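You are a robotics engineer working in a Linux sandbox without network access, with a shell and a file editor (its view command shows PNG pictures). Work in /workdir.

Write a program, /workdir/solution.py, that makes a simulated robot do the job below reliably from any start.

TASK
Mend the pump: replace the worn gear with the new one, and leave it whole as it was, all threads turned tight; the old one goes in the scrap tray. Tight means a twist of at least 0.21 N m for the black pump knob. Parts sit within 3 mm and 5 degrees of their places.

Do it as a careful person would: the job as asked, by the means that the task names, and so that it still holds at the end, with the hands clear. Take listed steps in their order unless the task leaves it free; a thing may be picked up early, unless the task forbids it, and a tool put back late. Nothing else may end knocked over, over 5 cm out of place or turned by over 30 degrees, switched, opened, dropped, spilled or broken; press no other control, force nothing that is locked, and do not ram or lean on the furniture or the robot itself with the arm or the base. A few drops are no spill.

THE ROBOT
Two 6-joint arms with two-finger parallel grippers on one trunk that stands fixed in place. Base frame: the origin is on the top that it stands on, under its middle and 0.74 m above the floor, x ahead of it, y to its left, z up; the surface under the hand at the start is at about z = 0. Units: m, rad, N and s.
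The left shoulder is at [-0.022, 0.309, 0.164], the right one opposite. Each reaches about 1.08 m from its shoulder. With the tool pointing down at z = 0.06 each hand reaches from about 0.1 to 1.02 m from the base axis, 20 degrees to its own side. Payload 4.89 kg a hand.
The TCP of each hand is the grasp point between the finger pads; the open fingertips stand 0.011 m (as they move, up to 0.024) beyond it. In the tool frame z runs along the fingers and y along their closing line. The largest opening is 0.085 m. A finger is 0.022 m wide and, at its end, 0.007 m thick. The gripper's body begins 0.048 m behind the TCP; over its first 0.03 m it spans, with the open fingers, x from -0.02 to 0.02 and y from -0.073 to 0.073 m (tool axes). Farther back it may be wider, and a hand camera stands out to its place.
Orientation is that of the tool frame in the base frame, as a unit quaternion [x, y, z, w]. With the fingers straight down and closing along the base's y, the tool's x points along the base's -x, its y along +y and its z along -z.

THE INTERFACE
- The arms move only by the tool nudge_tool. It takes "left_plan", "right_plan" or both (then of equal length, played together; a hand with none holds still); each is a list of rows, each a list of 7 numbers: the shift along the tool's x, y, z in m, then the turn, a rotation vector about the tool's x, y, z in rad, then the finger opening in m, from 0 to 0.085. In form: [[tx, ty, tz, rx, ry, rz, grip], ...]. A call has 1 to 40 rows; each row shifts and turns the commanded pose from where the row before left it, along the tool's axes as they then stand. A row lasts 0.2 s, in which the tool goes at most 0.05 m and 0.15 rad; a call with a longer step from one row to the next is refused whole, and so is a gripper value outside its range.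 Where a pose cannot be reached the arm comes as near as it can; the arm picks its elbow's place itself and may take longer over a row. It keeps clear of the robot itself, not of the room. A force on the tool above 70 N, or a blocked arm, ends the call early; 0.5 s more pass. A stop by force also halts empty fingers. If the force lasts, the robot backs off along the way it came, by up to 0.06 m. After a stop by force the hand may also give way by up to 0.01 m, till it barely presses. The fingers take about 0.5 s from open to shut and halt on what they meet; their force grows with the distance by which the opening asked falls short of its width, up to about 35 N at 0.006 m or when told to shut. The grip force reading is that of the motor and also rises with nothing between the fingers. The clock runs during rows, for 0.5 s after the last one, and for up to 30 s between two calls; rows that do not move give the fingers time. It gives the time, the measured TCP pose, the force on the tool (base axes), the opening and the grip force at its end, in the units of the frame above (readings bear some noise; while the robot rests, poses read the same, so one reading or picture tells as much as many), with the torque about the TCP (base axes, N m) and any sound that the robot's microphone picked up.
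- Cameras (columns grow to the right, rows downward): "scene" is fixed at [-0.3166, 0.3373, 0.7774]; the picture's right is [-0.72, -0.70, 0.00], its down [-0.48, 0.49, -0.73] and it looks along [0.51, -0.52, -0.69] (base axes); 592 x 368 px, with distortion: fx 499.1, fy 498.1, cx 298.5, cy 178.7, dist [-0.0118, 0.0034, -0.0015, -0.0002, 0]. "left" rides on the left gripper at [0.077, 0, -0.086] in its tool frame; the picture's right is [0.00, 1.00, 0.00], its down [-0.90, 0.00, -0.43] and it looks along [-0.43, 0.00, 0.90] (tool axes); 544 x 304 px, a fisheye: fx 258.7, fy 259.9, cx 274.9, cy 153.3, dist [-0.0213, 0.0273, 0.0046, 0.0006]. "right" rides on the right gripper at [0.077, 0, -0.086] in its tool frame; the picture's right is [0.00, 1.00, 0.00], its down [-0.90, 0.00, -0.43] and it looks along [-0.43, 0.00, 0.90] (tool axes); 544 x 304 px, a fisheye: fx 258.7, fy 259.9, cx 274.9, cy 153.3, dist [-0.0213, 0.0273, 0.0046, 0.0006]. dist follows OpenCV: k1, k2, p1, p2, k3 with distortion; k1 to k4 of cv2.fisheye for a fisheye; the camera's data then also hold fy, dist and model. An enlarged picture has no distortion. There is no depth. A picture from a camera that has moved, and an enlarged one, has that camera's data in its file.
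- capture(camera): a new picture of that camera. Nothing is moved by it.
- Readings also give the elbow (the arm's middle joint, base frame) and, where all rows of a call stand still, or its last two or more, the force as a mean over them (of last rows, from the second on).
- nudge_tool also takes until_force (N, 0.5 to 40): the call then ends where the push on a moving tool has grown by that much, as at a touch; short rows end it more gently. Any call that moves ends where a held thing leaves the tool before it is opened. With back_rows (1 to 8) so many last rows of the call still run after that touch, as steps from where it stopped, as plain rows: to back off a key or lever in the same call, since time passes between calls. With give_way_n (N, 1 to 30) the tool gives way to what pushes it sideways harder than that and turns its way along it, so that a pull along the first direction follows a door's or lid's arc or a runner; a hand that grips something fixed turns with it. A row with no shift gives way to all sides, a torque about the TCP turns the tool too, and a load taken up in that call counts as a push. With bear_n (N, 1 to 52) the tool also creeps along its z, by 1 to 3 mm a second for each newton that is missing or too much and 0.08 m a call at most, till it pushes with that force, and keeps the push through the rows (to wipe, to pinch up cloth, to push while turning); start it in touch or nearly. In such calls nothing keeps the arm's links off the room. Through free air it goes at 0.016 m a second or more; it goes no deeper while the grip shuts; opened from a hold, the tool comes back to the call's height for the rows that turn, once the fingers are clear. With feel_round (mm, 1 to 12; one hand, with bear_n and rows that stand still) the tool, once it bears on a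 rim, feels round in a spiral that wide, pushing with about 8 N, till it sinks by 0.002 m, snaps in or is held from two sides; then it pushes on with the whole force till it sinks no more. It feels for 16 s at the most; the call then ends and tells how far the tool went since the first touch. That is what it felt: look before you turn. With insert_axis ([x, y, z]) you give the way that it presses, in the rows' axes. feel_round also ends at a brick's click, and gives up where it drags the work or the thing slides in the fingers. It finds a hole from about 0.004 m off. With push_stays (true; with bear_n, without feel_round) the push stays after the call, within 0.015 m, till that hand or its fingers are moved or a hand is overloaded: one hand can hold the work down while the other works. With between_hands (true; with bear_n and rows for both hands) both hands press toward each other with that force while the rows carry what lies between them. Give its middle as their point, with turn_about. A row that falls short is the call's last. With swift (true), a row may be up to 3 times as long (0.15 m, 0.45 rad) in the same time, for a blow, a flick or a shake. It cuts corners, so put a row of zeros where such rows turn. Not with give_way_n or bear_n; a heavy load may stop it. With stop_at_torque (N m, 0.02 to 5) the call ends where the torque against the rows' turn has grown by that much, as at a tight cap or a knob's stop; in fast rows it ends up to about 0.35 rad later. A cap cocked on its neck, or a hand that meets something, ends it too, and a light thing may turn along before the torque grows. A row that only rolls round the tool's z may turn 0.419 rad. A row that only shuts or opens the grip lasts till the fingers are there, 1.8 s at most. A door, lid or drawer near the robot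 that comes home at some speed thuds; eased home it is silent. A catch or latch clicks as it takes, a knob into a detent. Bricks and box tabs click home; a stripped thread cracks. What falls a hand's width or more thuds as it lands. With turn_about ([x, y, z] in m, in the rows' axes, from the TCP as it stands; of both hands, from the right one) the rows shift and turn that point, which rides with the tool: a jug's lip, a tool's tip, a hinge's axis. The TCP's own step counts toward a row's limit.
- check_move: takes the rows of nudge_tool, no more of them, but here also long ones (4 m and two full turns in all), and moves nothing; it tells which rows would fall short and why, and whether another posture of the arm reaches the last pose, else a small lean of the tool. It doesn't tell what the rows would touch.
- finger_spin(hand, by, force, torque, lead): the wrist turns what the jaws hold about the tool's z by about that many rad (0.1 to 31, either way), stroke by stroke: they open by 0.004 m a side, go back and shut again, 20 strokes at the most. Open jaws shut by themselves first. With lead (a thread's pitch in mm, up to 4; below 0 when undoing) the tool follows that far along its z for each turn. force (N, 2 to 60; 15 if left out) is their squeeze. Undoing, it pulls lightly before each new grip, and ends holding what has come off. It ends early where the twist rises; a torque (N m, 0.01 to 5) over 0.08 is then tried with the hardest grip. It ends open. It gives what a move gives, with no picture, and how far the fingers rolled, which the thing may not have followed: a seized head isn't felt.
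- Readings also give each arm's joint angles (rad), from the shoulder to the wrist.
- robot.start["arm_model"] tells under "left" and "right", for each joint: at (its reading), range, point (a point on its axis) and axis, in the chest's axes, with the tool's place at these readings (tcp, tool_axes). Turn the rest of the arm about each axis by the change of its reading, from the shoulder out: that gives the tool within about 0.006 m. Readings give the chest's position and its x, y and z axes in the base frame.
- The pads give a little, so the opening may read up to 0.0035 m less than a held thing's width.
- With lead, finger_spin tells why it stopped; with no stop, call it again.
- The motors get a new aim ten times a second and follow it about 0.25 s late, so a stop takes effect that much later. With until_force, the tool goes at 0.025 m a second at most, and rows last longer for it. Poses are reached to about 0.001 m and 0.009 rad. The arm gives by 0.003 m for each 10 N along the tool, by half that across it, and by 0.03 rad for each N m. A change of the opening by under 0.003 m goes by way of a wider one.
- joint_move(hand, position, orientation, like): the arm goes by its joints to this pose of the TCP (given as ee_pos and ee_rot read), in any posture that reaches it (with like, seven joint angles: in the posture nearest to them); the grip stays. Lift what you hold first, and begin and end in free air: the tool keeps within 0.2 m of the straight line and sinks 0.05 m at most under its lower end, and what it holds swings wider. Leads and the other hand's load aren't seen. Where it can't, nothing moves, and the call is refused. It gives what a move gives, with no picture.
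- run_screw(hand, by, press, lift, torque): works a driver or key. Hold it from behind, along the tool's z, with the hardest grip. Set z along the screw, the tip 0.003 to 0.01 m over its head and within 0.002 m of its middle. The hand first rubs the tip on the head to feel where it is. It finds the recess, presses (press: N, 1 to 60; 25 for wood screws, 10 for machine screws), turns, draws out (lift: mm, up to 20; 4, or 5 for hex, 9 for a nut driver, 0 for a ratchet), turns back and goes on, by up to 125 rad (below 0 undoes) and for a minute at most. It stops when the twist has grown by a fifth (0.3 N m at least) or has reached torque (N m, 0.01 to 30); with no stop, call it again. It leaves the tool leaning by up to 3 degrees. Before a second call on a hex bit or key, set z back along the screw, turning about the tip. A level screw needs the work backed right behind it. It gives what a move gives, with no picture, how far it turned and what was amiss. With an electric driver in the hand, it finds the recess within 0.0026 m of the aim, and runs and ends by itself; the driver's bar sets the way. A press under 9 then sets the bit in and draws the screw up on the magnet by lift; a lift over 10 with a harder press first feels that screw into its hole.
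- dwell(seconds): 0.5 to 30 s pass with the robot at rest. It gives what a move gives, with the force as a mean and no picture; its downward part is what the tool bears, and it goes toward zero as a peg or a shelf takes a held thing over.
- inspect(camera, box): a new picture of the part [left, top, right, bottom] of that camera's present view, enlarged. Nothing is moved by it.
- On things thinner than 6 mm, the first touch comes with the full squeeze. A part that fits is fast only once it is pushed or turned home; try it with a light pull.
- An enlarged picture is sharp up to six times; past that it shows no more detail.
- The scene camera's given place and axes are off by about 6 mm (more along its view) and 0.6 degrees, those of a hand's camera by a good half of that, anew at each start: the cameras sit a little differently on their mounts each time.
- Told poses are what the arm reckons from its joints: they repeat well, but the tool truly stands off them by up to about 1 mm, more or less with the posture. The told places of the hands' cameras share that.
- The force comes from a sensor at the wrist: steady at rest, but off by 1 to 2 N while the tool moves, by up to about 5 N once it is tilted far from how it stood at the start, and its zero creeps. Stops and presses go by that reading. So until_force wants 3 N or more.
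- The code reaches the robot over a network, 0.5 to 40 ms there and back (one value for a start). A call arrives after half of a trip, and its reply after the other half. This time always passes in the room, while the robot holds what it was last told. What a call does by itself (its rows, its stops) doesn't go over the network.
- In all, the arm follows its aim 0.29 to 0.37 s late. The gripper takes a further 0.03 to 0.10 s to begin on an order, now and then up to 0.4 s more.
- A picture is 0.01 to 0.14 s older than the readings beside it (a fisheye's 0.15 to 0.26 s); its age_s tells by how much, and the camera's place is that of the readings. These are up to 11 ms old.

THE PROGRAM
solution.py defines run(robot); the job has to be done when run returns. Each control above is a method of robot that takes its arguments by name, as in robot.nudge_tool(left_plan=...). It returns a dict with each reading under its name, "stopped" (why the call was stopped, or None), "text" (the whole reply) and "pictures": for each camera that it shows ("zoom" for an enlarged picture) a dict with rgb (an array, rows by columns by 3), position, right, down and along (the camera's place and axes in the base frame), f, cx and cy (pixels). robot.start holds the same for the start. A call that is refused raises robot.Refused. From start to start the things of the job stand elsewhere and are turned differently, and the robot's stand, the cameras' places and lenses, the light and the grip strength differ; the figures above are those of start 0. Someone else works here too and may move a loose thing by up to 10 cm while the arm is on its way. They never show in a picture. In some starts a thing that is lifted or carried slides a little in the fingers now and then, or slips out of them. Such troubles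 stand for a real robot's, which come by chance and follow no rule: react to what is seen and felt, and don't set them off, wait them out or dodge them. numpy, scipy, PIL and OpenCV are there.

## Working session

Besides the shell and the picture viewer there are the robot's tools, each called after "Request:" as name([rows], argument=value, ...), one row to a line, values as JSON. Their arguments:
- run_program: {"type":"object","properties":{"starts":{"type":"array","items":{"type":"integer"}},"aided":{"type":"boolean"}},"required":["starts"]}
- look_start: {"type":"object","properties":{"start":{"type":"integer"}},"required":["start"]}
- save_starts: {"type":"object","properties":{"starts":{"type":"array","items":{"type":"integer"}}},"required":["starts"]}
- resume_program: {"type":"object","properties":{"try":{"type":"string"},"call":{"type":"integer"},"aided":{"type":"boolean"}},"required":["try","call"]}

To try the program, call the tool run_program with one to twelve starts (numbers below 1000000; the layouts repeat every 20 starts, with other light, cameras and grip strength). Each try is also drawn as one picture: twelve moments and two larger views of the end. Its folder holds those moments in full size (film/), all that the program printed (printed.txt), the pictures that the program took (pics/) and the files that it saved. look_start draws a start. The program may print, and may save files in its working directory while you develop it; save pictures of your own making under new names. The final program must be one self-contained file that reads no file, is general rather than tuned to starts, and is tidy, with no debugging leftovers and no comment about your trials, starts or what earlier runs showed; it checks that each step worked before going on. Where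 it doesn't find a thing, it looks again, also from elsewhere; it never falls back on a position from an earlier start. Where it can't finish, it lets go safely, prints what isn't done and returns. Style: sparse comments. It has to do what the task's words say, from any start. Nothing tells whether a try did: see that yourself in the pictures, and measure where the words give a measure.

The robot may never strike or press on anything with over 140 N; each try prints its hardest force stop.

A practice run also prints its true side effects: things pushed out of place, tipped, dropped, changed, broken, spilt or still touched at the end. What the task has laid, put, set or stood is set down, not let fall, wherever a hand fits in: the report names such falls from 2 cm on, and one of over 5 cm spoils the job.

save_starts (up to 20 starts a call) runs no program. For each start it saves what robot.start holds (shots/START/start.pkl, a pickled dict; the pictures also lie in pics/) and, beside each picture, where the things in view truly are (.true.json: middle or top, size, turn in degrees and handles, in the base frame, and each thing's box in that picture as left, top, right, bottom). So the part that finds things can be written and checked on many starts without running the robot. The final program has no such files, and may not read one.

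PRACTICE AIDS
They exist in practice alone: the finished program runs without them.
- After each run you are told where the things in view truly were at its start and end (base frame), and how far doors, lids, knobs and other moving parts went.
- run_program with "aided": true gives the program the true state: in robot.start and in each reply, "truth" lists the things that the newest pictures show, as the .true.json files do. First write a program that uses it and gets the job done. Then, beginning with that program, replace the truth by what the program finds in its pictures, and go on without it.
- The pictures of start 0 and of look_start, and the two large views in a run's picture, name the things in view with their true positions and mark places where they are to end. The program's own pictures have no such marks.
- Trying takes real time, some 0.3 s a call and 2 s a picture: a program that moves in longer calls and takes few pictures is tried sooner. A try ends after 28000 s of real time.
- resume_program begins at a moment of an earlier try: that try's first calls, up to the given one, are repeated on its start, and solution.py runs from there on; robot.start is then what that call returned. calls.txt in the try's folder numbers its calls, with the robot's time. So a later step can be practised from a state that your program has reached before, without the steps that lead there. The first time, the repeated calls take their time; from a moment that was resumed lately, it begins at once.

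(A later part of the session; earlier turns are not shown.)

```bash
cd /workdir && ls && cat build.sh && wc -l src/*.py && cat src/a_head.py src/b_vision.py
```

```text
build.sh
dbg.py
dev0.py
dev1.py
e1.py
e2.py
e3.py
e4.py
e5.py
e6.py
lg.sh
lib0.py
mock.py
mockall.sh
mont.py
old
p_drop.py
pics
runs
shots
solution.py
src
start0
t1.py
t10.py
t11.py
t2.py
t3.py
t4.py
t5.py
t6.py
t7.py
t8.py
t9.py
t_list.py
#!/bin/bash
cd /workdir; cat src/a_head.py src/b_vision.py src/b2_scene.py src/c_arm.py src/d_bench.py $(ls src/d2_*.py 2>/dev/null) src/e_job.py "$@" > solution.py; python -m pyflakes solution.py 2>/dev/null | head; python -c "import ast;ast.parse(open('solution.py').read())"; wc -l solution.py
  104 src/a_head.py
  279 src/b2_scene.py
  375 src/b_vision.py
  178 src/c_arm.py
  355 src/d_bench.py
  373 src/e_job.py
 1664 total
"""Mend the gear pump: open it, scrap the worn gear, fit the new one, close and tighten it."""
from functools import lru_cache

import cv2
import numpy as np
from scipy.ndimage import gaussian_filter1d, map_coordinates, maximum_filter1d
from scipy.optimize import least_squares
from scipy.spatial.transform import Rotation as Rot

PI = np.pi
UP = np.array([0.0, 0.0, 1.0])

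# The pump: distances from its middle and heights over the table.
STUD_OUT, GEAR_OUT = 0.051, 0.0164
CHAMBER_Z, HOUSING_Z, COVER_Z, STUD_Z = 0.030, 0.046, 0.070, 0.085
PITCH, THREAD_LENGTH = 0.001, 0.0065
TRAY_FLOOR = 0.004


class Failed(Exception):
    """The job cannot go on."""


class Slipped(Exception):
    """The part has left the fingers."""


def frame(p, yaw=0.0):
    T = np.eye(4)
    T[:3, :3] = Rot.from_rotvec([0, 0, yaw]).as_matrix()
    T[:3, 3] = p
    return T


def moved(T, step):
    """T shifted and turned along its own axes."""
    D = np.eye(4)
    D[:3, :3] = Rot.from_rotvec(step[3:6]).as_matrix()
    D[:3, 3] = step[:3]
    return T @ D


def shifted(T, d):
    return frame(d) @ T


def pitched(T, angle):
    return moved(T, [0, 0, 0, 0, angle, 0])


def apply(T, X):
    return X @ T[:3, :3].T + T[:3, 3]


inv = np.linalg.inv


def pos(T):
    return T[:3, 3].copy()


def yaw_of(T):
    return np.arctan2(T[1, 0] - T[0, 1], T[0, 0] + T[1, 1])


def tilt_of(T):
    return np.arccos(np.clip(T[2, 2], -1, 1))


def wrap(a, period=2 * PI):
    return (a + period / 2) % period - period / 2


def unit(v):
    return v / (np.linalg.norm(v) + 1e-12)


def heading(a):
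    return np.array([np.cos(a), np.sin(a), 0.0])


def apart(a, b):
    return np.hypot(a[0] - b[0], a[1] - b[1])


def step_between(A, B):
    D = inv(A) @ B
    return np.r_[pos(D), Rot.from_matrix(D[:3, :3]).as_rotvec()]


def backed(T, d):
    """The hand drawn back along its fingers."""
    return moved(T, [0, 0, d, 0, 0, 0])


def at_height(T, z):
    return shifted(T, (z - T[2, 3]) * UP)


def turned_near(T, yaw, period):
    """The level pose that looks like T and is nearest to this yaw."""
    return frame(pos(T), yaw + wrap(yaw_of(T) - yaw, period))


class View:
    """A picture from a hand's camera; mount corrects the told camera pose, tint is the table's colour."""

    def __init__(self, pic, mount, hand, gap, tint):
        self.rgb, self.hand, self.gap = np.asarray(pic["rgb"])[..., :3], hand, gap
        self.tint = tint
        self.told = frame(pic["position"])
        self.told[:3, :3] = Rot.from_matrix(np.c_[pic["right"], pic["down"], pic["along"]]).as_matrix()
        self.f = np.array([pic["f"], pic.get("fy", pic["f"])])
        self.c = np.array([pic["cx"], pic["cy"]])
        self.dist = pic["dist"] if pic.get("model") == "fisheye" else None
        self.mount(mount)

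    def mount(self, mount):
        self.pose = moved(self.told, mount)
        self.eye = pos(self.pose)

    def project(self, X):
        v = (X - self.eye) @ self.pose[:3, :3]
        if self.dist is None:
            return v[..., :2] / np.maximum(v[..., 2:], 1e-3) * self.f + self.c
        r = np.hypot(v[..., 0], v[..., 1]) + 1e-9
        a = np.minimum(np.arctan2(r, v[..., 2]), 1.4)
        a = a * (1 + sum(k * a ** (2 * i + 2) for i, k in enumerate(self.dist)))
        return v[..., :2] * (a / r)[..., None] * self.f + self.c

    def sees(self, X, margin=2):
        """Whether the points are in the picture and their lines of sight pass the fingers."""
        uv = self.project(X)
        ok = (uv > margin).all(-1) & (uv < np.array(self.rgb.shape[1::-1]) - 1 - margin).all(-1)
        if self.dist is not None:
            ok &= np.linalg.norm((uv - self.c) / self.f, axis=-1) < 1.02
        eye = apply(inv(self.hand), self.eye)
        d = apply(inv(self.hand), X) - eye
        for x in (-0.012, 0.0, 0.012):
            t = (x - eye[0]) / np.maximum(d[..., 0], 1e-6)
            out, z = np.abs(eye[1] + t * d[..., 1]) - self.gap / 2, eye[2] + t * d[..., 2]
            finger = (z > 1.8 * self.gap ** 2 - 0.026) & (out > -0.002) & (out < 0.012 + 0.6 * np.maximum(z + 0.01, 0))
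            ok &= ~finger & (z < 0.048)
        return ok

    def plan(self, image, centre, half, res):
        """The image laid onto the level plane through centre: columns along x, rows along y."""
        g = np.arange(-round(half / res), round(half / res) + 1) * res
        X = np.stack(np.broadcast_arrays(centre[0] + g[None, :], centre[1] + g[:, None], centre[2]), -1)
        uv = self.project(X).astype(np.float32)
        flat = cv2.remap(image, uv[..., 0], uv[..., 1], cv2.INTER_LINEAR, borderMode=cv2.BORDER_REPLICATE)
        return flat, self.sees(X)


def gaudiness(c):
    return np.maximum(np.abs(c[..., 0] - c[..., 2]) - 0.25, 0)


def blackness(rgb):
    """High where dark and not green, since a highlight can make black as light as the table."""
    c = np.log(rgb.astype(np.float32) + 15)
    return 0.3 * c[..., 0] - 0.9 * c[..., 1] + 0.3 * c[..., 2] - 0.6 * gaudiness(c)


def blueness(rgb):
    c = rgb.astype(np.float32)
    return (c[..., 2] - 0.5 * c[..., 0] - 0.5 * c[..., 1]) / (c.sum(-1) + 30)


def brownness(rgb):
    c = rgb.astype(np.float32)
    return (c[..., 0] - c[..., 2]) / (c.sum(-1) + 30)


def whiteness(rgb):
    c = np.log(rgb.astype(np.float32) + 8)
    return 0.7 * c[..., 0] - 0.75 * c[..., 1] + 0.3 * c[..., 2] - 0.9 * gaudiness(c)


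class Prism:
    RES, HALF = 0.0001, 700

    def __init__(self, corners, low, high, spacing=0.0008):
        self.corners, self.low, self.high, self.spacing = corners, low, high, spacing
        ring = np.vstack([corners, corners[:1]])
        run = np.r_[0, np.cumsum(np.linalg.norm(np.diff(ring, axis=0), axis=1))]
        s = np.arange(0, run[-1], spacing)

        def at(t):
            return np.stack([np.interp(t % run[-1], run, ring[:, i]) for i in (0, 1)], -1)

        t = at(s + 0.0003) - at(s - 0.0003)
        self.points = at(s)
        self.normals = np.c_[t[:, 1], -t[:, 0], 0 * s] / np.linalg.norm(t, axis=1)[:, None]
        self.mask = np.zeros((2 * self.HALF + 1,) * 2, np.uint8)
        cv2.fillPoly(self.mask, [np.round((corners / self.RES + self.HALF) * 16).astype(np.int32)], 1, shift=4)

    def holds(self, X):
        i = np.clip(np.round(X / self.RES).astype(int) + self.HALF, 0, 2 * self.HALF)
        return (self.mask[i[..., 1], i[..., 0]] > 0) & (X[..., 2] > self.low) & (X[..., 2] < self.high)

    def hides(self, eye, X):
        """Whether the lines of sight through X meet the prism, all in the part's frame."""
        d = X - eye
        z = np.linspace(self.low + 1e-6, self.high - 1e-6, 24)[:, None]
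        return self.holds(eye + d * ((z - eye[2]) / d[:, 2])[..., None]).any(0)


def star(count, profile):
    """Outline with count lobes, from (along, across) points of half a lobe in mm."""
    half = np.array([complex(*p) for p in profile]) / 1000
    lobe = np.r_[half[:0:-1].conj(), half]
    z = np.concatenate([lobe * np.exp(2j * PI * k / count) for k in range(count)])
    return np.c_[z.real, z.imag]


SPOKES = np.array([heading(a) for a in np.arange(24) * PI / 12])


def disc(r):
    return r * np.array([heading(a)[:2] for a in np.arange(48) * PI / 24])


def oblong(a, b, r):
    return np.array([[sx * (a - r), sy * (b - r)] + r * heading((k + t) * PI / 2)[:2]
                     for k, (sx, sy) in enumerate([(1, 1), (-1, 1), (-1, -1), (1, -1)])
                     for t in np.linspace(0, 1, 6)])


class Block:
    """An upright box with rounded corners, half a long and half b wide."""

    def __init__(self, a, b, r, low, high, x=0.0, y=0.0):
        size = np.array([a, b, (high - low) / 2])
        self.middle, self.core, self.r = np.array([x, y, (low + high) / 2]), size - [r, r, 0], r
        ring = oblong(a, b, r)
        self.hull = self.middle + np.vstack([np.c_[ring, np.full(len(ring), z)] for z in (-size[2], size[2])])
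        grid = np.stack(np.meshgrid(*(np.linspace(-s, s, int(s / 0.005) + 2) for s in size)), -1).reshape(-1, 3)
        self.points = np.vstack([self.hull[::2], (self.middle + grid)[self.distance(self.middle + grid) < 1e-6]])

    def distance(self, X):
        d = np.maximum(np.abs(X - self.middle) - self.core, 0)
        return np.hypot(np.maximum(np.hypot(d[..., 0], d[..., 1]) - self.r, 0), d[..., 2])


def rod(r, low, high, x=0.0):
    return Block(r, r, r, low, high, x)


class Shape:
    """The bulk of a thing as blocks; its frame lies in the middle of its foot, x along a lobe or its length."""

    def __init__(self, name, colour, blocks):
        self.name, self.colour, self.blocks = name, colour, blocks
        self.points = np.vstack([block.points for block in blocks])
        self.middle, self.top = blocks[0].middle, self.points[:, 2].max()
        self.radius = np.linalg.norm(blocks[0].hull[:, :2], axis=1).max()
        self.area = cv2.contourArea(cv2.convexHull(blocks[0].hull[:, :2].astype(np.float32)))

    def distance(self, X):
        return np.min([block.distance(X) for block in self.blocks], 0)


class Part(Shape):
    """A shape that is handled: its exact outline, the handles where it is pinched, the tilts that it rests at."""

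    def __init__(self, name, colour, look, blocks, prisms, bores, fold, handles, tilts):
        super().__init__(name, colour, blocks)
        self.look, self.prisms, self.bores, self.handles, self.tilts = look, prisms, bores, handles, tilts
        self.period, self.round = 2 * PI / fold, fold > 2
        self.top, self.width = prisms[0].high, handles[0][1]

    def on_ground(self, T):
        """T moved so that the part's middle is over the origin and its lowest point at zero."""
        return shifted(T, -np.r_[apply(T, self.middle)[:2], apply(T, self.points)[:, 2].min()])

    def levelled(self, T):
        """T made level if it is nearly upright or upside down."""
        for tilt in (0, PI):
            if tilt_of(pitched(T, tilt)) < 0.004 / self.radius:
                level = pitched(frame(0, yaw_of(pitched(T, tilt))), tilt)
                return shifted(level, apply(T, self.middle) - apply(level, self.middle))
        return T

    def disorder(self, T):
        """How far from upright; the cover's long side counts as the farthest."""
        return round(tilt_of(T) + (0 if self.round else 3 * abs(T[2, 1])), 3)

    def rests(self, handle):
        """The poses on the ground that turning it about the handle's closing line leads to, the best first."""
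        turns = [pitched(np.eye(4), way * tilt) @ inv(handle) for tilt in self.tilts for way in (1, -1)]
        return sorted(map(self.on_ground, turns[1:]), key=self.disorder)

    def shadow(self, eye, yaw, res, half):
        """What it covers of the plane of its top face, seen from eye (counted from its foot)."""
        n, turn = 2 * half + 1, frame(0, yaw)[:2, :2]
        image = np.zeros((3 * n, 3 * n), np.uint8)
        for prism in self.prisms:
            for z in np.linspace(prism.low, prism.high, 10):
                xy = eye[:2] + (prism.corners @ turn.T - eye[:2]) * (eye[2] - self.top) / (eye[2] - z)
                cv2.fillPoly(image, [np.round(((xy / res + half) * 3 + 1) * 16).astype(np.int32)], 255, shift=4)
        return cv2.resize(image, (n, n), interpolation=cv2.INTER_AREA).astype(np.float32) / 255

    def silhouette(self, eye):
        """Points and normals of the outline that stands against the background."""
        body = self.prisms[0]
        points, normals = [], []
        for z in (body.high, body.low):
            X = np.c_[body.points, np.full(len(body.points), z)]
            d = X - eye
            side = (d * body.normals).sum(1) / d[:, 2] * (body.high - body.low)
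            keep = side < 0.0003 if z == body.high else side > 0.0025
            for prism in self.prisms:
                for out in (0.0005, 0.001):
                    keep &= ~prism.hides(eye, X + out * body.normals)
            points.append(X[keep])
            normals.append(body.normals[keep])
        for x, r, z in self.bores:
            if z == body.high:
                points.append([x, 0, z] + r * SPOKES)
                normals.append(-SPOKES)
        return np.vstack(points), np.vstack(normals)

    @lru_cache(maxsize=None)
    def creases(self, *sight):
        """Points and directions of all the edges that show from this side."""
        sight = unit(np.array(sight))
        lines = [([x, 0, z] + r * SPOKES, np.cross(UP, SPOKES)) for x, r, z in self.bores if (z - 0.001) * sight[2] > 0]
        for prism in self.prisms:
            for z in (prism.low, prism.high):
                lines.append((np.c_[prism.points, np.full(len(prism.points), z)], np.cross(UP, prism.normals)))
            facing, z = prism.normals @ sight > 0, np.arange(prism.low, prism.high, prism.spacing)[:, None]
            lines += [(np.r_[p, 0] + z * UP, 0 * z + UP) for p in prism.points[facing != np.roll(facing, 1)]]
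        X, along = (np.vstack(column) for column in zip(*lines))
        rays = X + sight * np.arange(0.002, 0.04, 0.001)[:, None, None]
        shown = ~np.any([prism.holds(rays).any(0) for prism in self.prisms], 0)
        return X[shown], along[shown]


GEAR = ([rod(0.0195, 0, 0.015), rod(0.00625, 0.015, 0.036)],
        [Prism(star(10, [(19.45, 0), (19.35, 0.8), (16.1, 2.25), (11.7, 2.15), (11.4, 3.6)]), 0.0003, 0.0147),
         Prism(disc(0.0063), 0.015, 0.036)],
        [], 10, [(frame(0.028 * UP), 0.0125), (frame(0.0075 * UP), 0.039)], (0, 0.3, 0.55, PI / 2, 2.13))
NEW_GEAR = Part("new gear", "blue", blueness, *GEAR)
WORN_GEAR = Part("worn gear", "brown", brownness, *GEAR)
KNOB = Part("knob", "black", blackness, [rod(0.016, 0.0075, 0.023), rod(0.009, 0, 0.0075)],
            [Prism(star(6, [(16.0, 0), (15.4, 2.5), (13.0, 4.4), (11.4, 6.5)]), 0.0075, 0.0225),
             Prism(disc(0.009), 0.0, 0.0075)],
            [(0, 0.003, 0)], 6, [(frame(0.015 * UP), 0.032)], (0, 0.15, 0.82, PI / 2, PI))
COVER = Part("cover", "white", whiteness, [Block(0.066, 0.028, 0.005, 0, 0.024)],
             [Prism(oblong(0.066, 0.028, 0.005), 0.0, 0.024, 0.0015)],
             [(end * x, r, z) for end in (-1, 1)
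              for x, r, z in ((STUD_OUT, 0.0034, 0.024), (STUD_OUT, 0.0034, 0), (GEAR_OUT, 0.0066, 0))],
             2, [(moved(frame([x, 0, 0.011]), [0, 0, 0, roll, 0, 0]), width) for x in (0, -0.035, 0.035)
                 for roll, width in ((0, 0.056), (PI / 2, 0.024))], (0, 0.15, PI / 2, PI))
TRAY = Shape("scrap tray", "red", [Block(0.065, 0.05, 0.008, 0, TRAY_FLOOR)]
             + [Block(0.065, 0.002, 0.001, 0, 0.028, y=y) for y in (-0.048, 0.048)]
             + [Block(0.002, 0.05, 0.001, 0, 0.028, x=x) for x in (-0.063, 0.063)])
PUMP = Shape("pump", "white", [Block(0.081, 0.061, 0.002, 0, 0.008), Block(0.067, 0.029, 0.002, 0, CHAMBER_Z)]
             + [block for end in (-1, 1) for block in (Block(0.067, 0.004, 0.002, 0, HOUSING_Z, y=end * 0.025),
                                                       Block(0.015, 0.029, 0.002, 0, HOUSING_Z, x=end * 0.052),
                                                       Block(0.01, 0.01, 0.002, 0, 0.04, y=end * 0.038),
                                                       rod(0.003, 0, STUD_Z, end * STUD_OUT))])
CLOSED_PUMP = Shape("closed pump", "white", [Block(0.067, 0.029, 0.002, 0, 0.093)])
DRIVE_GEAR = Shape("drive gear", "grey", GEAR[0])


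def match(view, shape, near, reach):
    """Best (score, pose) of the upright part within reach of near."""
    res, half = shape.radius / 36, 64
    image = cv2.GaussianBlur(shape.look(view.rgb), (0, 0), 1.0)
    flat, seen = view.plan(image, near + shape.top * UP, reach + half * res, res)
    flat[~seen] = np.median(flat)
    best = (-1.0, frame(near))
    count = 12 if shape.round else 60
    for yaw in np.arange(count) * shape.period / count:
        body = shape.shadow(view.eye - near, yaw, res, half)
        band = cv2.dilate(body, cv2.getStructuringElement(cv2.MORPH_ELLIPSE, (13, 13)))
        scores = cv2.matchTemplate(flat, body, cv2.TM_CCOEFF_NORMED, mask=(band > 0).astype(np.float32))
        _, score, _, at = cv2.minMaxLoc(np.where(np.abs(scores) <= 1, scores, 0))
        if score > best[0]:
            offset = (np.array(at) - (scores.shape[0] - 1) / 2) * res
            best = (score, frame(near + [*offset, 0], yaw))
    return best


class Edges:
    """The picture's edges within reach of the part's expected silhouette."""

    def __init__(self, view, image, shape, pose, reach):
        X, N = shape.silhouette(apply(inv(pose), view.eye))
        keep = view.sees(apply(pose, X), 6)
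        self.view, self.X, N = view, X[keep], N[keep]
        uv = view.project(apply(pose, self.X))
        t = view.project(apply(pose, self.X + 1e-4 * np.cross(UP, N))) - uv
        n = np.c_[t[:, 1], -t[:, 0]] / np.linalg.norm(t, axis=1)[:, None]
        self.n = n * np.sign((n * (view.project(apply(pose, self.X + 1e-4 * N)) - uv)).sum(1))[:, None]
        self.metre = np.linalg.norm(pos(pose) - view.eye) / view.f[0]
        span = max(3.0, reach / self.metre)
        s = np.arange(-span - 3, span + 3.01, 0.5)
        line = uv[:, None] + self.n[:, None] * s[:, None]
        profile = map_coordinates(image, [line[..., 1], line[..., 0]], order=1, mode="nearest")
        drop = -gaussian_filter1d(profile, 2.4, axis=1, order=1, mode="nearest") * 7
        i = 1 + np.argmax((drop * np.exp(-0.7 * (s / span) ** 2))[:, 1:-1], 1)
        rows = np.arange(len(i))
        for _ in range(2):
            i = np.clip(i + np.sign(drop[rows, i + 1] - drop[rows, i - 1]).astype(int)
                        * (np.maximum(drop[rows, i + 1], drop[rows, i - 1]) > drop[rows, i]), 1, len(s) - 2)
        a, b, c = (drop[rows, i + k] for k in (-1, 0, 1))
        found = s[i] + 0.25 * np.clip((c - a) / np.maximum(2 * b - a - c, 1e-9), -2, 2)
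        self.uv = uv + self.n * found[:, None]
        self.weight = np.clip((b - 0.015) / 0.06, 0, 1)

    def misses(self, pose):
        return ((self.view.project(apply(pose, self.X)) - self.uv) * self.n).sum(1) * self.metre

    def cost(self, pose):
        e = self.misses(pose) / 0.00015
        return 0.5 * self.weight * np.sign(e) * np.sqrt(np.log1p(e * e))

    def support(self, pose):
        good = (np.abs(self.misses(pose)) < max(0.0003, self.metre)) & (self.weight > 0.25)
        return good.sum() / max(len(good), 20)


FLAT = np.array([0.01, 0.01, 1e-6, 1e-6, 1e-6, 0.3])


def refine(view, shape, pose, freedom=FLAT, reaches=(0.0015, 0.0007, 0.0004), axes=None):
    """Fit the silhouette; freedom is the expected error along and about the axes."""
    image = shape.look(view.rgb)
    axes = pose if axes is None else axes
    local = inv(axes) @ pose
    x = np.zeros(6)
    for reach in reaches:
        edges = Edges(view, image, shape, moved(axes, x * freedom) @ local, reach)
        x = least_squares(lambda x: np.r_[edges.cost(moved(axes, x * freedom) @ local), x], x, max_nfev=25).x
    pose = moved(axes, x * freedom) @ local
    return edges.support(pose), pose


def calibrate(views, shape, poses):
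    """Camera mount and level poses of like parts, from views that were taken round them."""
    scale = np.r_[[0.004] * 3, [0.007] * 3, np.tile([0.01, 0.01, 0.3], len(poses))]

    def unpack(x):
        x = x * scale
        for view in views:
            view.mount(x[:6])
        return x[:6], [moved(T, [a, b, 0, 0, 0, c]) for T, (a, b, c) in zip(poses, x[6:].reshape(-1, 3))]

    def cost(x):
        now = unpack(x)[1]
        return np.concatenate([x] + [edges.cost(now[k]) for k, edges in sights])

    def plain_cost(x):
        now = unpack(x)[1]
        return np.concatenate([x] + [0.3 * edges.weight * edges.misses(now[k]) / 0.0005 for k, edges in sights])

    images = [shape.look(view.rgb) for view in views]
    x = np.zeros(len(scale))
    for reach in (0.009, 0.003):
        now, sights = unpack(x)[1], []
        for view, image in zip(views, images):
            for k, pose in enumerate(now):
                found = turned_near(match(view, shape, pos(pose), reach)[1], yaw_of(pose), shape.period)
                support, found = refine(view, shape, found, FLAT + [0, 0, 0.004, 0, 0, 0])
                if support > 0.5:
                    sights.append((k, Edges(view, image, shape, found, 0.0004)))
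        x = least_squares(plain_cost, x, loss="soft_l1").x
    for reach in (0.0008, 0.0004):
        now = unpack(x)[1]
        sights = [(k, Edges(view, image, shape, pose, reach))
                  for view, image in zip(views, images) for k, pose in enumerate(now)]
        x = least_squares(cost, x, max_nfev=30).x
    mount, now = unpack(x)
    return mount, now, [edges.support(now[k]) for k, edges in sights]
```

```bash
cd /workdir && cat src/b2_scene.py src/c_arm.py
```

```text
def log_colour(rgb):
    return np.log(cv2.GaussianBlur(rgb.astype(np.float32), (0, 0), 0.7) + 8)


def table_tint(rgb):
    c = log_colour(rgb)
    green = c[..., 1] - 0.5 * (c[..., 0] + c[..., 2])
    return np.median(c[green > np.percentile(green, 75)], 0)


def colours(view):
    """Masks by colour, judged against the green table top."""
    c = log_colour(view.rgb) - view.tint
    r, b, light = c[..., 0] - c[..., 1], c[..., 2] - c[..., 1], c.mean(-1)
    table = (np.abs(r + b) < 0.13) & (np.abs(r - b) < 0.25) & (light > -0.85)
    masks = {"table": table,
             "white": ~table & (np.abs(r - b) < 0.3) & (light > -0.25),
             "black": ~table * (np.abs(r - b) < 0.25) * np.clip(0.5 - light / 0.7, 0, 1),
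             "blue": (b - r > 0.17) & (b > 0.24) & (light < 0.45) & (light > -0.9),
             "brown": (r - b > 0.2) & (r < 0.65) & (b < 0.1),
             "red": (r > 0.45) & (c[..., 0] > -0.4)}
    return {name: mask.astype(np.float32) for name, mask in masks.items()}


def ring_share(mask, at, radius):
    a = np.arange(48) * PI / 24
    return map_coordinates(mask, [at[1] + radius * np.sin(a), at[0] + radius * np.cos(a)], order=0).mean()


def sightings(view, shape):
    """Rough poses of the patches on the table that have the shape's colour and size, the likeliest first."""
    centre, half, res = np.array([view.eye[0], view.eye[1], shape.top * 0.8]), 0.7, 0.002
    masks = colours(view)
    patch, seen = view.plan(masks[shape.colour], centre, half, res)
    table = view.plan(masks["table"], centre, half, res)[0] * seen
    found = []
    for outline in cv2.findContours(((patch > 0.5) & seen).astype(np.uint8), cv2.RETR_EXTERNAL,
                                    cv2.CHAIN_APPROX_SIMPLE)[0]:
        at, (a, b), angle = cv2.minAreaRect(outline)
        size = cv2.contourArea(outline) * res ** 2 / shape.area
        long = max(a, b) * res / (2 * shape.radius)
        if 0.3 < size < 3 and 0.6 < long < 1.7:
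            share = ring_share(table, at, max(a, b) * 0.6 + 3)
            p = np.r_[centre[:2] + np.array(at) * res - half, 0]
            if share > 0.35:
                found.append((abs(np.log(size)) - share, frame(p, np.radians(angle + 90 * (b > a)))))
    return [T for _, T in sorted(found, key=lambda f: f[0])]


def pump_sightings(views):
    """Rough poses of two black knobs on a white cover that stand at their true height, the likeliest first."""
    centre, half, res = np.array([0.3, 0, COVER_Z + 0.016]), 0.6, 0.002
    spots, white, table = 0, 0, 0
    for view in views:
        masks = colours(view)
        dark, seen = view.plan(-np.log(view.rgb.mean(-1) + 40).astype(np.float32), centre, half, res)
        spots = spots + (cv2.GaussianBlur(dark, (0, 0), 4) - cv2.GaussianBlur(dark, (0, 0), 9)) * seen / len(views)
        white = np.maximum(white, view.plan(masks["white"], centre, half, res)[0])
        table = np.maximum(table, view.plan(masks["table"], centre * [1, 1, 0], half, res)[0])
    peaks = np.argwhere((spots == cv2.dilate(spots, np.ones((15, 15)))) & (spots > 0.05))[:, ::-1]
    found = []
    for i, a in enumerate(peaks):
        for b in peaks[:i]:
            miss = abs(np.linalg.norm(a - b) * res - 2 * STUD_OUT)
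            middle = (a + b) / 2
            if miss < 0.01 and ring_share(white, middle, 4) > 0.7 and ring_share(table, middle, 0.115 / res) > 0.45:
                score = min(spots[a[1], a[0]], spots[b[1], b[0]]) - 10 * miss
                found.append((-score, frame([*(centre[:2] + middle * res - half), 0], np.arctan2(*(a - b)[::-1]))))
    return [T for _, T in sorted(found, key=lambda f: f[0])]


class Thing:
    """Something on the table; home is the place that it has in the whole pump."""

    def __init__(self, shape, pose, home=None):
        self.shape, self.pose, self.home = shape, pose, home

    def distance(self, X):
        return self.shape.distance(apply(inv(self.pose), X))

    def middle(self):
        return apply(self.pose, self.shape.middle)

    def points(self):
        return apply(self.pose, self.shape.points)

    def upright(self):
        return tilt_of(self.pose) < 0.01


class Skyline:
    """How high the things stand over each spot of the table, each of them grown sideways by spread."""
    RES, HALF = 0.002, 450

    def __init__(self, things, spread):
        self.top = np.zeros((2 * self.HALF + 1,) * 2, np.float32)
        hulls = [apply(thing.pose, block.hull) for thing in things for block in thing.shape.blocks]
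        for X in sorted(hulls, key=lambda X: X[:, 2].max()):
            cv2.fillConvexPoly(self.top, cv2.convexHull(self.cell(X)), X[:, 2].max())
        size = 2 * round(spread / self.RES) + 1
        self.top = cv2.dilate(self.top, cv2.getStructuringElement(cv2.MORPH_ELLIPSE, (size, size)))

    def cell(self, X):
        return np.round(X[..., :2] / self.RES + self.HALF).clip(0, 2 * self.HALF).astype(np.int32)

    def gaps(self, X):
        i = self.cell(X)
        return X[..., 2] - self.top[i[..., 1], i[..., 0]]

    def gap(self, X):
        """How far the lowest of the points is above it."""
        return self.gaps(X).min()

    def margin(self, X):
        i = self.cell(X)
        return cv2.distanceTransform((self.top == 0).astype(np.uint8), cv2.DIST_L2, 5)[i[..., 1], i[..., 0]] * self.RES


class Table:
    """Maps of the bare table top, and of the room beside the leaning leaflet and the walls."""
    CENTRE, HALF, RES, STOREY = np.array([0.3, 0.0, 0.0]), 0.8, 0.005, 0.03

    def __init__(self, views, known):
        g = np.arange(round(2 * self.HALF / self.RES) + 1) * self.RES - self.HALF
        cells = self.CENTRE + np.stack(np.broadcast_arrays(g, g[:, None], 0), -1)
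        bare = pale = False
        for view in views:
            masks = colours(view)
            table, seen = view.plan(masks["table"], self.CENTRE, self.HALF, self.RES)
            bare = bare | (table > 0.5) & seen
            pale = pale | (view.plan(masks["white"], self.CENTRE, self.HALF, self.RES)[0] > 0.5) & seen
        gap = np.min([thing.distance(cells) for thing in known], 0)
        top = cv2.medianBlur((bare | (gap < 0.012)).astype(np.uint8), 3).astype(bool)
        self.bare = self.reach_of(~top) - self.reach_of(top)
        self.left_end = cells[..., 1][self.bare > 0.04].max() + 0.04
        tall = (pale & ~bare & (gap > 0.012) & (cells[..., 0] > 0.15)).astype(np.uint8)
        tall = cv2.morphologyEx(tall, cv2.MORPH_OPEN, np.ones((3, 3)))
        _, label, stats, _ = cv2.connectedComponentsWithStats(tall)
        tall = (stats[label, cv2.CC_STAT_AREA] * self.RES ** 2 > 0.004) & (label > 0)
        tall = cv2.morphologyEx(tall.astype(np.uint8), cv2.MORPH_CLOSE, np.ones((25, 25))).astype(bool) & ~bare
        self.storeys = np.array([self.reach_of(tall & np.roll(tall, int(0.42 * k * self.STOREY / self.RES), 1))
                                 for k in range(10)] + [np.ones(tall.shape)])

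    def reach_of(self, mask):
        return cv2.distanceTransform((~mask).astype(np.uint8), cv2.DIST_L2, 5) * self.RES

    def cell(self, X):
        i = np.round((X - self.CENTRE + self.HALF)[..., :2] / self.RES).astype(int).clip(0, len(self.bare) - 1)
        return i[..., 1], i[..., 0]

    def margin(self, X):
        """How far inside the bare top; negative outside."""
        return self.bare[self.cell(X)]

    def room(self, X):
        return self.storeys[((X[..., 2] / self.STOREY).astype(int).clip(0, 10), *self.cell(X))]


def outline_mask(view, shape, pose, scale=1.0):
    mask = np.zeros(np.round(np.array(view.rgb.shape[:2]) * scale).astype(int), np.uint8)
    for block in shape.blocks:
        uv = (view.project(apply(pose, block.hull)) + 0.5) * scale - 0.5
        cv2.fillConvexPoly(mask, cv2.convexHull((uv.clip(-5000, 5000) * 16).astype(np.int32)), 1, shift=4)
    return mask


def likeness(view, shape, others):
    """How much each pixel looks like the part, from -1 to 1; 0 on other things of its colour."""
    like = 2 * colours(view)[shape.colour] - 1
    for thing in others:
        if thing.shape.colour == shape.colour:
            like[(outline_mask(view, thing.shape, thing.pose) > 0) & (like > 0)] = 0
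    return like


def spots(views, shape, others, table):
    """Points in space where the views agree on a patch of the part's colour and size, with their strength."""
    half, res, levels = 0.7, 0.004, np.arange(0.012, 0.1, 0.012)
    images = [np.maximum(likeness(view, shape, others), 0) for view in views]
    size, layers = 0.5 * np.sqrt(shape.area / PI) / res, []
    for z in levels:
        flat, seen = np.array([view.plan(image, table.CENTRE + z * UP, half, res)
                               for view, image in zip(views, images)]).swapaxes(0, 1)
        share = (flat * seen).sum(0) / np.maximum(seen.sum(0), 1.5)
        layers.append(cv2.GaussianBlur(share, (0, 0), size) - cv2.GaussianBlur(share, (0, 0), 3 * size) - 0.5 * z)
    strength = np.max(layers, 0)
    i, j = np.nonzero((strength == cv2.dilate(strength, np.ones((int(4 * size),) * 2))) & (strength > 0.15))
    X = table.CENTRE + np.c_[j * res - half, i * res - half, levels[np.argmax(layers, 0)[i, j]]]
    keep = (table.margin(X) > -0.015) & (table.room(X * [1, 1, 0]) > 0) & (apart(X.T, (0, 0)) > 0.06)
    return list(zip(X[keep], strength[i, j][keep]))


class Patch:
    """What a close view tells of a part near a spot: where its colour is, and how far each way of edge is."""

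    def __init__(self, view, shape, spot, others):
        self.view, self.shape = view, shape
        depth = (spot - view.eye) @ view.pose[:3, 2]
        self.scale = depth / view.f[0] / (np.sqrt(shape.area) / 40)
        size = outline_mask(view, shape, frame(spot), self.scale).shape[::-1]
        like = cv2.resize(likeness(view, shape, others), size, interpolation=cv2.INTER_AREA)
        if shape.round:
            like = cv2.morphologyEx(like, cv2.MORPH_CLOSE, cv2.getStructuringElement(cv2.MORPH_ELLIPSE, (11, 11)))
        uv = (np.dstack(np.meshgrid(*map(np.arange, size))) + 0.5) / self.scale - 0.5
        rays = np.dstack([(uv - view.c) / view.f, np.ones(like.shape)]) @ view.pose[:3, :3].T
        self.like = like * view.sees(view.eye + depth * rays)
        self.gaps = edge_gaps(view.rgb) * depth / view.f[0]

    def cover(self, pose):
        return self.like[outline_mask(self.view, self.shape, pose, self.scale) > 0].sum() / 1600

    def creases(self, pose):
        return self.shape.creases(*np.round(10 * unit(apply(inv(pose), self.view.eye) - self.shape.middle)))

    def support(self, pose, skyline):
        """How many of the part's edge points nothing hides, and how many of those the picture bears out."""
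        X = apply(pose, self.creases(pose)[0])
        rays = X + (self.view.eye - X) * np.linspace(0.015, 0.4, 30)[:, None, None]
        shown = self.view.sees(X) & (skyline.gaps(rays) > 0).all(0)
        return shown.sum(), (self.hits(pose, 0.001)[shown] > 0).sum()

    def hits(self, pose, reach):
        """For each edge point of the part, how near the picture has an edge that runs the same way, from 0 to 1."""
        X, along = self.creases(pose)
        uv, ahead = self.view.project(apply(pose, np.array([X, X + 0.001 * along])))
        way = np.round(np.arctan2(*(ahead - uv).T[::-1]) / PI * 12).astype(int) % 12
        u, v = np.round(uv).astype(int).clip(0, np.array(self.gaps.shape[:0:-1]) - 1).T
        return np.maximum(1 - self.gaps[way, v, u] / reach, 0)


def edge_gaps(rgb):
    """For twelve directions, each pixel's distance from the nearest sharp edge that runs about that way."""
    c = cv2.GaussianBlur(np.log(rgb.astype(np.float32) + 60), (0, 0), 1.5)
    dx, dy = (cv2.Sobel(c, cv2.CV_32F, k, 1 - k) for k in (1, 0))
    level = 1000 * max(0.05, 3.5 * np.median(np.hypot(dx, dy).max(-1)))
    edges = cv2.Canny(*((1000 * d).astype(np.int16) for d in (dx, dy)), level, 2 * level, L2gradient=True) > 0
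    way = 0.5 * np.arctan2(2 * (dx * dy).sum(-1), (dx * dx - dy * dy).sum(-1)) + PI / 2
    return np.array([cv2.distanceTransform((~edges | (np.abs(wrap(way - a, PI)) > 0.3)).astype(np.uint8), cv2.DIST_L2, 5)
                     for a in np.arange(12) * PI / 12])


def fit_freely(views, shape, spot, others):
    """The pose, in any attitude, in which the part best fits the views, and the share of its edges that they show."""
    patches, skyline = [Patch(view, shape, spot, others) for view in views], Skyline(others, 0)
    random, size = np.random.default_rng(0), np.sqrt(shape.area)
    full = np.mean([len(shape.creases(*sight)[0]) for sight in np.eye(3) + 1])

    def score(T, step):
        pose = T @ frame(-shape.middle)
        edges = [(patch.hits(pose, max(0.2 * size * step, 0.001)) - 0.3).sum() / full for patch in patches]
        colour = [patch.cover(pose) for patch in patches]
        gaps = skyline.gaps(apply(pose, shape.points))
        unreal = 10 * np.clip(gaps.min(), 0, 0.01) + np.mean(gaps < -0.003)
        return (2 - 1.5 * step) * np.mean(edges) + (0.3 + 0.7 * step) * np.mean(colour) - unreal

    def climb(T, step, count):
        best = score(T, step)
        for _ in range(count):
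            d = random.normal(size=6) * step * random.uniform(0.2, 1) * (random.random(6) < 0.5)
            trial = moved(T, d * ([0.4 * shape.radius] * 3 + [0.5] * 3))
            best, T = max((best, T), (score(trial, step), trial), key=lambda pair: pair[0])
        return best, T

    def twins(T):
        """T, T turned over and T laid level, each with its lobes turned three ways."""
        level = [pitched(frame(pos(T), yaw_of(pitched(T, tilt))), tilt) for tilt in (0, PI)]
        return [moved(U, [0, 0, 0, 0, 0, spin * shape.period / 3]) for U in (T, pitched(T, PI), *level)
                for spin in range(3 if shape.round else 1)]

    pool = [pitched(frame(spot, yaw), tilt) for tilt in np.linspace(0, PI, 5) for yaw in np.arange(10) * PI / 5]
    for step, count, keep in ((1, 40, 16), (0.5, 100, 4), (0.25, 80, 10), (0.12, 150, 3), (0.04, 200, 1)):
        pool = [T for _, T in sorted((climb(T, step, count) for T in pool), key=lambda pair: -pair[0])[:keep]]
        if step == 0.5:
            pool = [U for T in pool for U in twins(T)]
    pose = pool[0] @ frame(-shape.middle)
    shown, borne_out = np.sum([patch.support(pose, skyline) for patch in patches], 0)
    return borne_out / max(shown, full), pose


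FLIP = np.array([-1.0, 1.0, -1.0])
WRIST, LINK = 0.242 * UP, 0.055
SHOULDER_Z, UPPER_ARM, FOREARM = 0.164, 0.425, 0.392


class Arm:
    """One arm. Its poses are those of the hand frame: z up the fingers, x away from the camera."""

    def __init__(self, robot, side):
        self.robot, self.side = robot, side
        self.sign = 1 if side == "right" else -1
        model = robot.start["arm_model"][side]
        self.base = np.array(model["point"][0])
        self.roll_limit = model["range"][6][1] - 0.12
        self.lens, self.mount = robot.start["pictures"][side], np.zeros(6)
        self.opening, self.tint = 0.085, None
        self.load = self.offset = self.grip = None
        self.read(robot.start)
        self.aim = self.pose.copy()

    def read(self, reply):
        def get(key):
            return np.array(reply[f"{self.side}_{key}"])

        self.reply = reply
        self.pose = frame(get("ee_pos"))
        self.pose[:3, :3] = Rot.from_quat(get("ee_rot")).as_matrix() * FLIP
        self.gap, self.joints = float(get("finger_gap")), get("joint angles")
        self.force = get("mean force" if f"{self.side}_mean force" in reply else "contact_force")
        self.twist = get("torque")[2]
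        self.stopped = reply["stopped"]

    def unwound(self, T):
        """T's yaw, counted the way the wrist now stands."""
        now = self.sign * (self.joints[0] - self.joints[6])
        return now + wrap(yaw_of(T) - now)

    def bearing(self, T):
        """The direction in which the arm points with its hand at T."""
        d = apply(T, WRIST) - self.base
        return np.arctan2(d[1], d[0]) - self.sign * np.arcsin(min(1, 0.133 / np.hypot(d[0], d[1])))

    def yaw_range(self, T):
        return self.bearing(T) + self.roll_limit * np.array([-1, 1])

    def links(self, T):
        """The centres of balls of radius LINK that hold the wrist and the end of the forearm."""
        back = -heading(self.bearing(T))
        across = np.cross(UP, back)
        wrist = apply(T, WRIST)
        joint = wrist + 0.1 * unit(np.cross(across, T[:3, 2]))
        forearm = joint - 0.13 * self.sign * across
        return np.array([apply(T, 0.65 * WRIST), wrist, apply(T, 1.1 * WRIST), joint, (joint + forearm) / 2, forearm,
                         forearm + 0.1 * back + 0.03 * UP])

    def elbow(self, T):
        way = heading(self.bearing(T))
        d = self.links(T)[5] - self.base - SHOULDER_Z * UP
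        span = np.hypot(d @ way, d[2])
        bend = np.arccos(np.clip((UPPER_ARM ** 2 + span ** 2 - FOREARM ** 2) / (2 * UPPER_ARM * span), -1, 1))
        return self.base + way * UPPER_ARM * np.cos(np.arctan2(d[2], d @ way) + bend)

    def may_reach(self, T):
        """A quick test of the wrist's travel."""
        return abs(wrap(yaw_of(T) - self.bearing(T))) < self.roll_limit + 0.01

    def yaw_for(self, T, before):
        low, high = self.yaw_range(T)
        options = yaw_of(T) + 2 * PI * np.arange(-1, 2)
        return min(options, key=lambda a: abs(a - before) + 100 * max(low - a, a - high, 0))

    def row(self, step):
        return [*map(float, step[:3] * FLIP), *map(float, step[3:6] * FLIP), self.opening]

    def still(self, count=1):
        return [self.row(np.zeros(6))] * count

    def poses(self, path, stride, turn):
        """The steps from the commanded pose through the path."""
        A, a = self.aim, self.unwound(self.aim)
        for B in path:
            b = self.yaw_for(B, a)
            lean_a, lean_b = (Rot.from_matrix((frame(0, -y) @ T)[:3, :3]).as_rotvec() for T, y in ((A, a), (B, b)))
            n = int(max(1, np.ceil(np.linalg.norm(pos(B) - pos(A)) / stride),
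                        np.ceil((abs(b - a) + np.linalg.norm(lean_b - lean_a)) / turn)))
            for t in np.arange(1, n + 1) / n:
                yield moved(frame(pos(A) + t * (pos(B) - pos(A)), a + t * (b - a)),
                            np.r_[0, 0, 0, lean_a + t * (lean_b - lean_a)])
            A, a = B, b

    def rows(self, path, stride=0.04, turn=0.14):
        poses = [self.aim, *self.poses(path, stride, turn)]
        return [self.row(step_between(A, B)) for A, B in zip(poses, poses[1:])]

    def roll(self, angle, rise=0.0, rate=0.4):
        n = int(abs(angle) / rate) + 1
        return [self.row(np.array([0, 0, rise, 0, 0, angle]) / n)] * n

    def play(self, rows, **options):
        """Run the rows and keep track of the commanded pose; True if nothing stopped them."""
        for i in range(0, len(rows), 40):
            self.read(self.robot.nudge_tool(**{self.side + "_plan": rows[i:i + 40]}, **options))
            for row in rows[i:i + 40]:
                self.aim = moved(self.aim, np.array(row[:6]) * np.tile(FLIP, 2))
            stopped = self.stopped
            if stopped or "bear_n" in options:
                self.resync()
            if self.load and not self.holds(self.grip.width):
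                self.lose_load()
            if stopped:
                return False
        return True

    def lose_load(self):
        part, self.load = self.load, None
        self.go(self.pose)
        if self.holds(self.grip.width):
            self.load = part
            return
        part.pose = self.pose @ self.offset
        raise Slipped(part)

    def resync(self):
        """Take the measured pose for the commanded one wherever they have clearly parted."""
        d = step_between(self.aim, self.pose)
        self.aim = moved(self.aim, d * (np.abs(d) > [0.001, 0.001, 0.0005, 0.02, 0.02, 0.02]))

    def go(self, *path, stride=0.04, settle=2):
        """Move through free air, and learn from the rest pose where the commanded one lies."""
        slack = np.array([0.0006] * 3 + [0.007] * 3)
        for way in (path, path[-1:]):
            done = self.play(self.rows(way, stride) + self.still(settle))
            d = step_between(self.aim, self.pose)
            self.aim = moved(self.aim, d - 0.7 * np.clip(d, -slack, slack))
            miss = np.linalg.norm(pos(self.pose) - pos(path[-1]))
            if not done or not 0.0015 < miss < 0.02:
                break
        return done and miss < 0.006

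    def can(self, path):
        try:
            reply = self.robot.check_move(**{self.side + "_plan": self.rows(path, 4.0, 1.6)})
        except self.robot.Refused:
            return False
        return "short" not in reply["text"]

        self.opening = float(opening)
        self.play(self.still())

    def holds(self, width):
        return -0.005 < self.gap - width < 0.003

    def feel(self, goal, force):
        """Move slowly to the goal; True if it touched something on the way."""
        return not self.play(self.rows([goal], 0.005), until_force=force)

    def view(self, picture):
        if self.tint is None:
            self.tint = table_tint(np.asarray(picture["rgb"])[..., :3])
        return View(picture, self.mount, self.pose, self.gap, self.tint)

    def capture(self):
        return self.view(self.robot.capture(camera=self.side)["pictures"][self.side])

    def zoom(self, centre, radius):
        """Enlarged picture of a ball."""
        v = apply(inv(self.pose), centre) * FLIP - [0.077, 0, -0.086]
        x, y, z = v[1], v @ [-0.902, 0, -0.431], v @ [-0.431, 0, 0.902]
        r = np.hypot(x, y) + 1e-9
        size = np.array(np.shape(self.lens["rgb"])[1::-1])
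        middle = self.lens["f"] * np.arctan2(r, z) / r * np.array([x, y]) + [self.lens["cx"], self.lens["cy"]]
        middle = np.clip(middle, 0, size)
        half = max(self.lens["f"] * radius / np.linalg.norm(v), 30)
        box = np.r_[np.maximum(middle - half, 0), np.minimum(middle + half, size)]
        return self.view(self.robot.inspect(camera=self.side, box=[int(b) for b in box])["pictures"]["zoom"])
```

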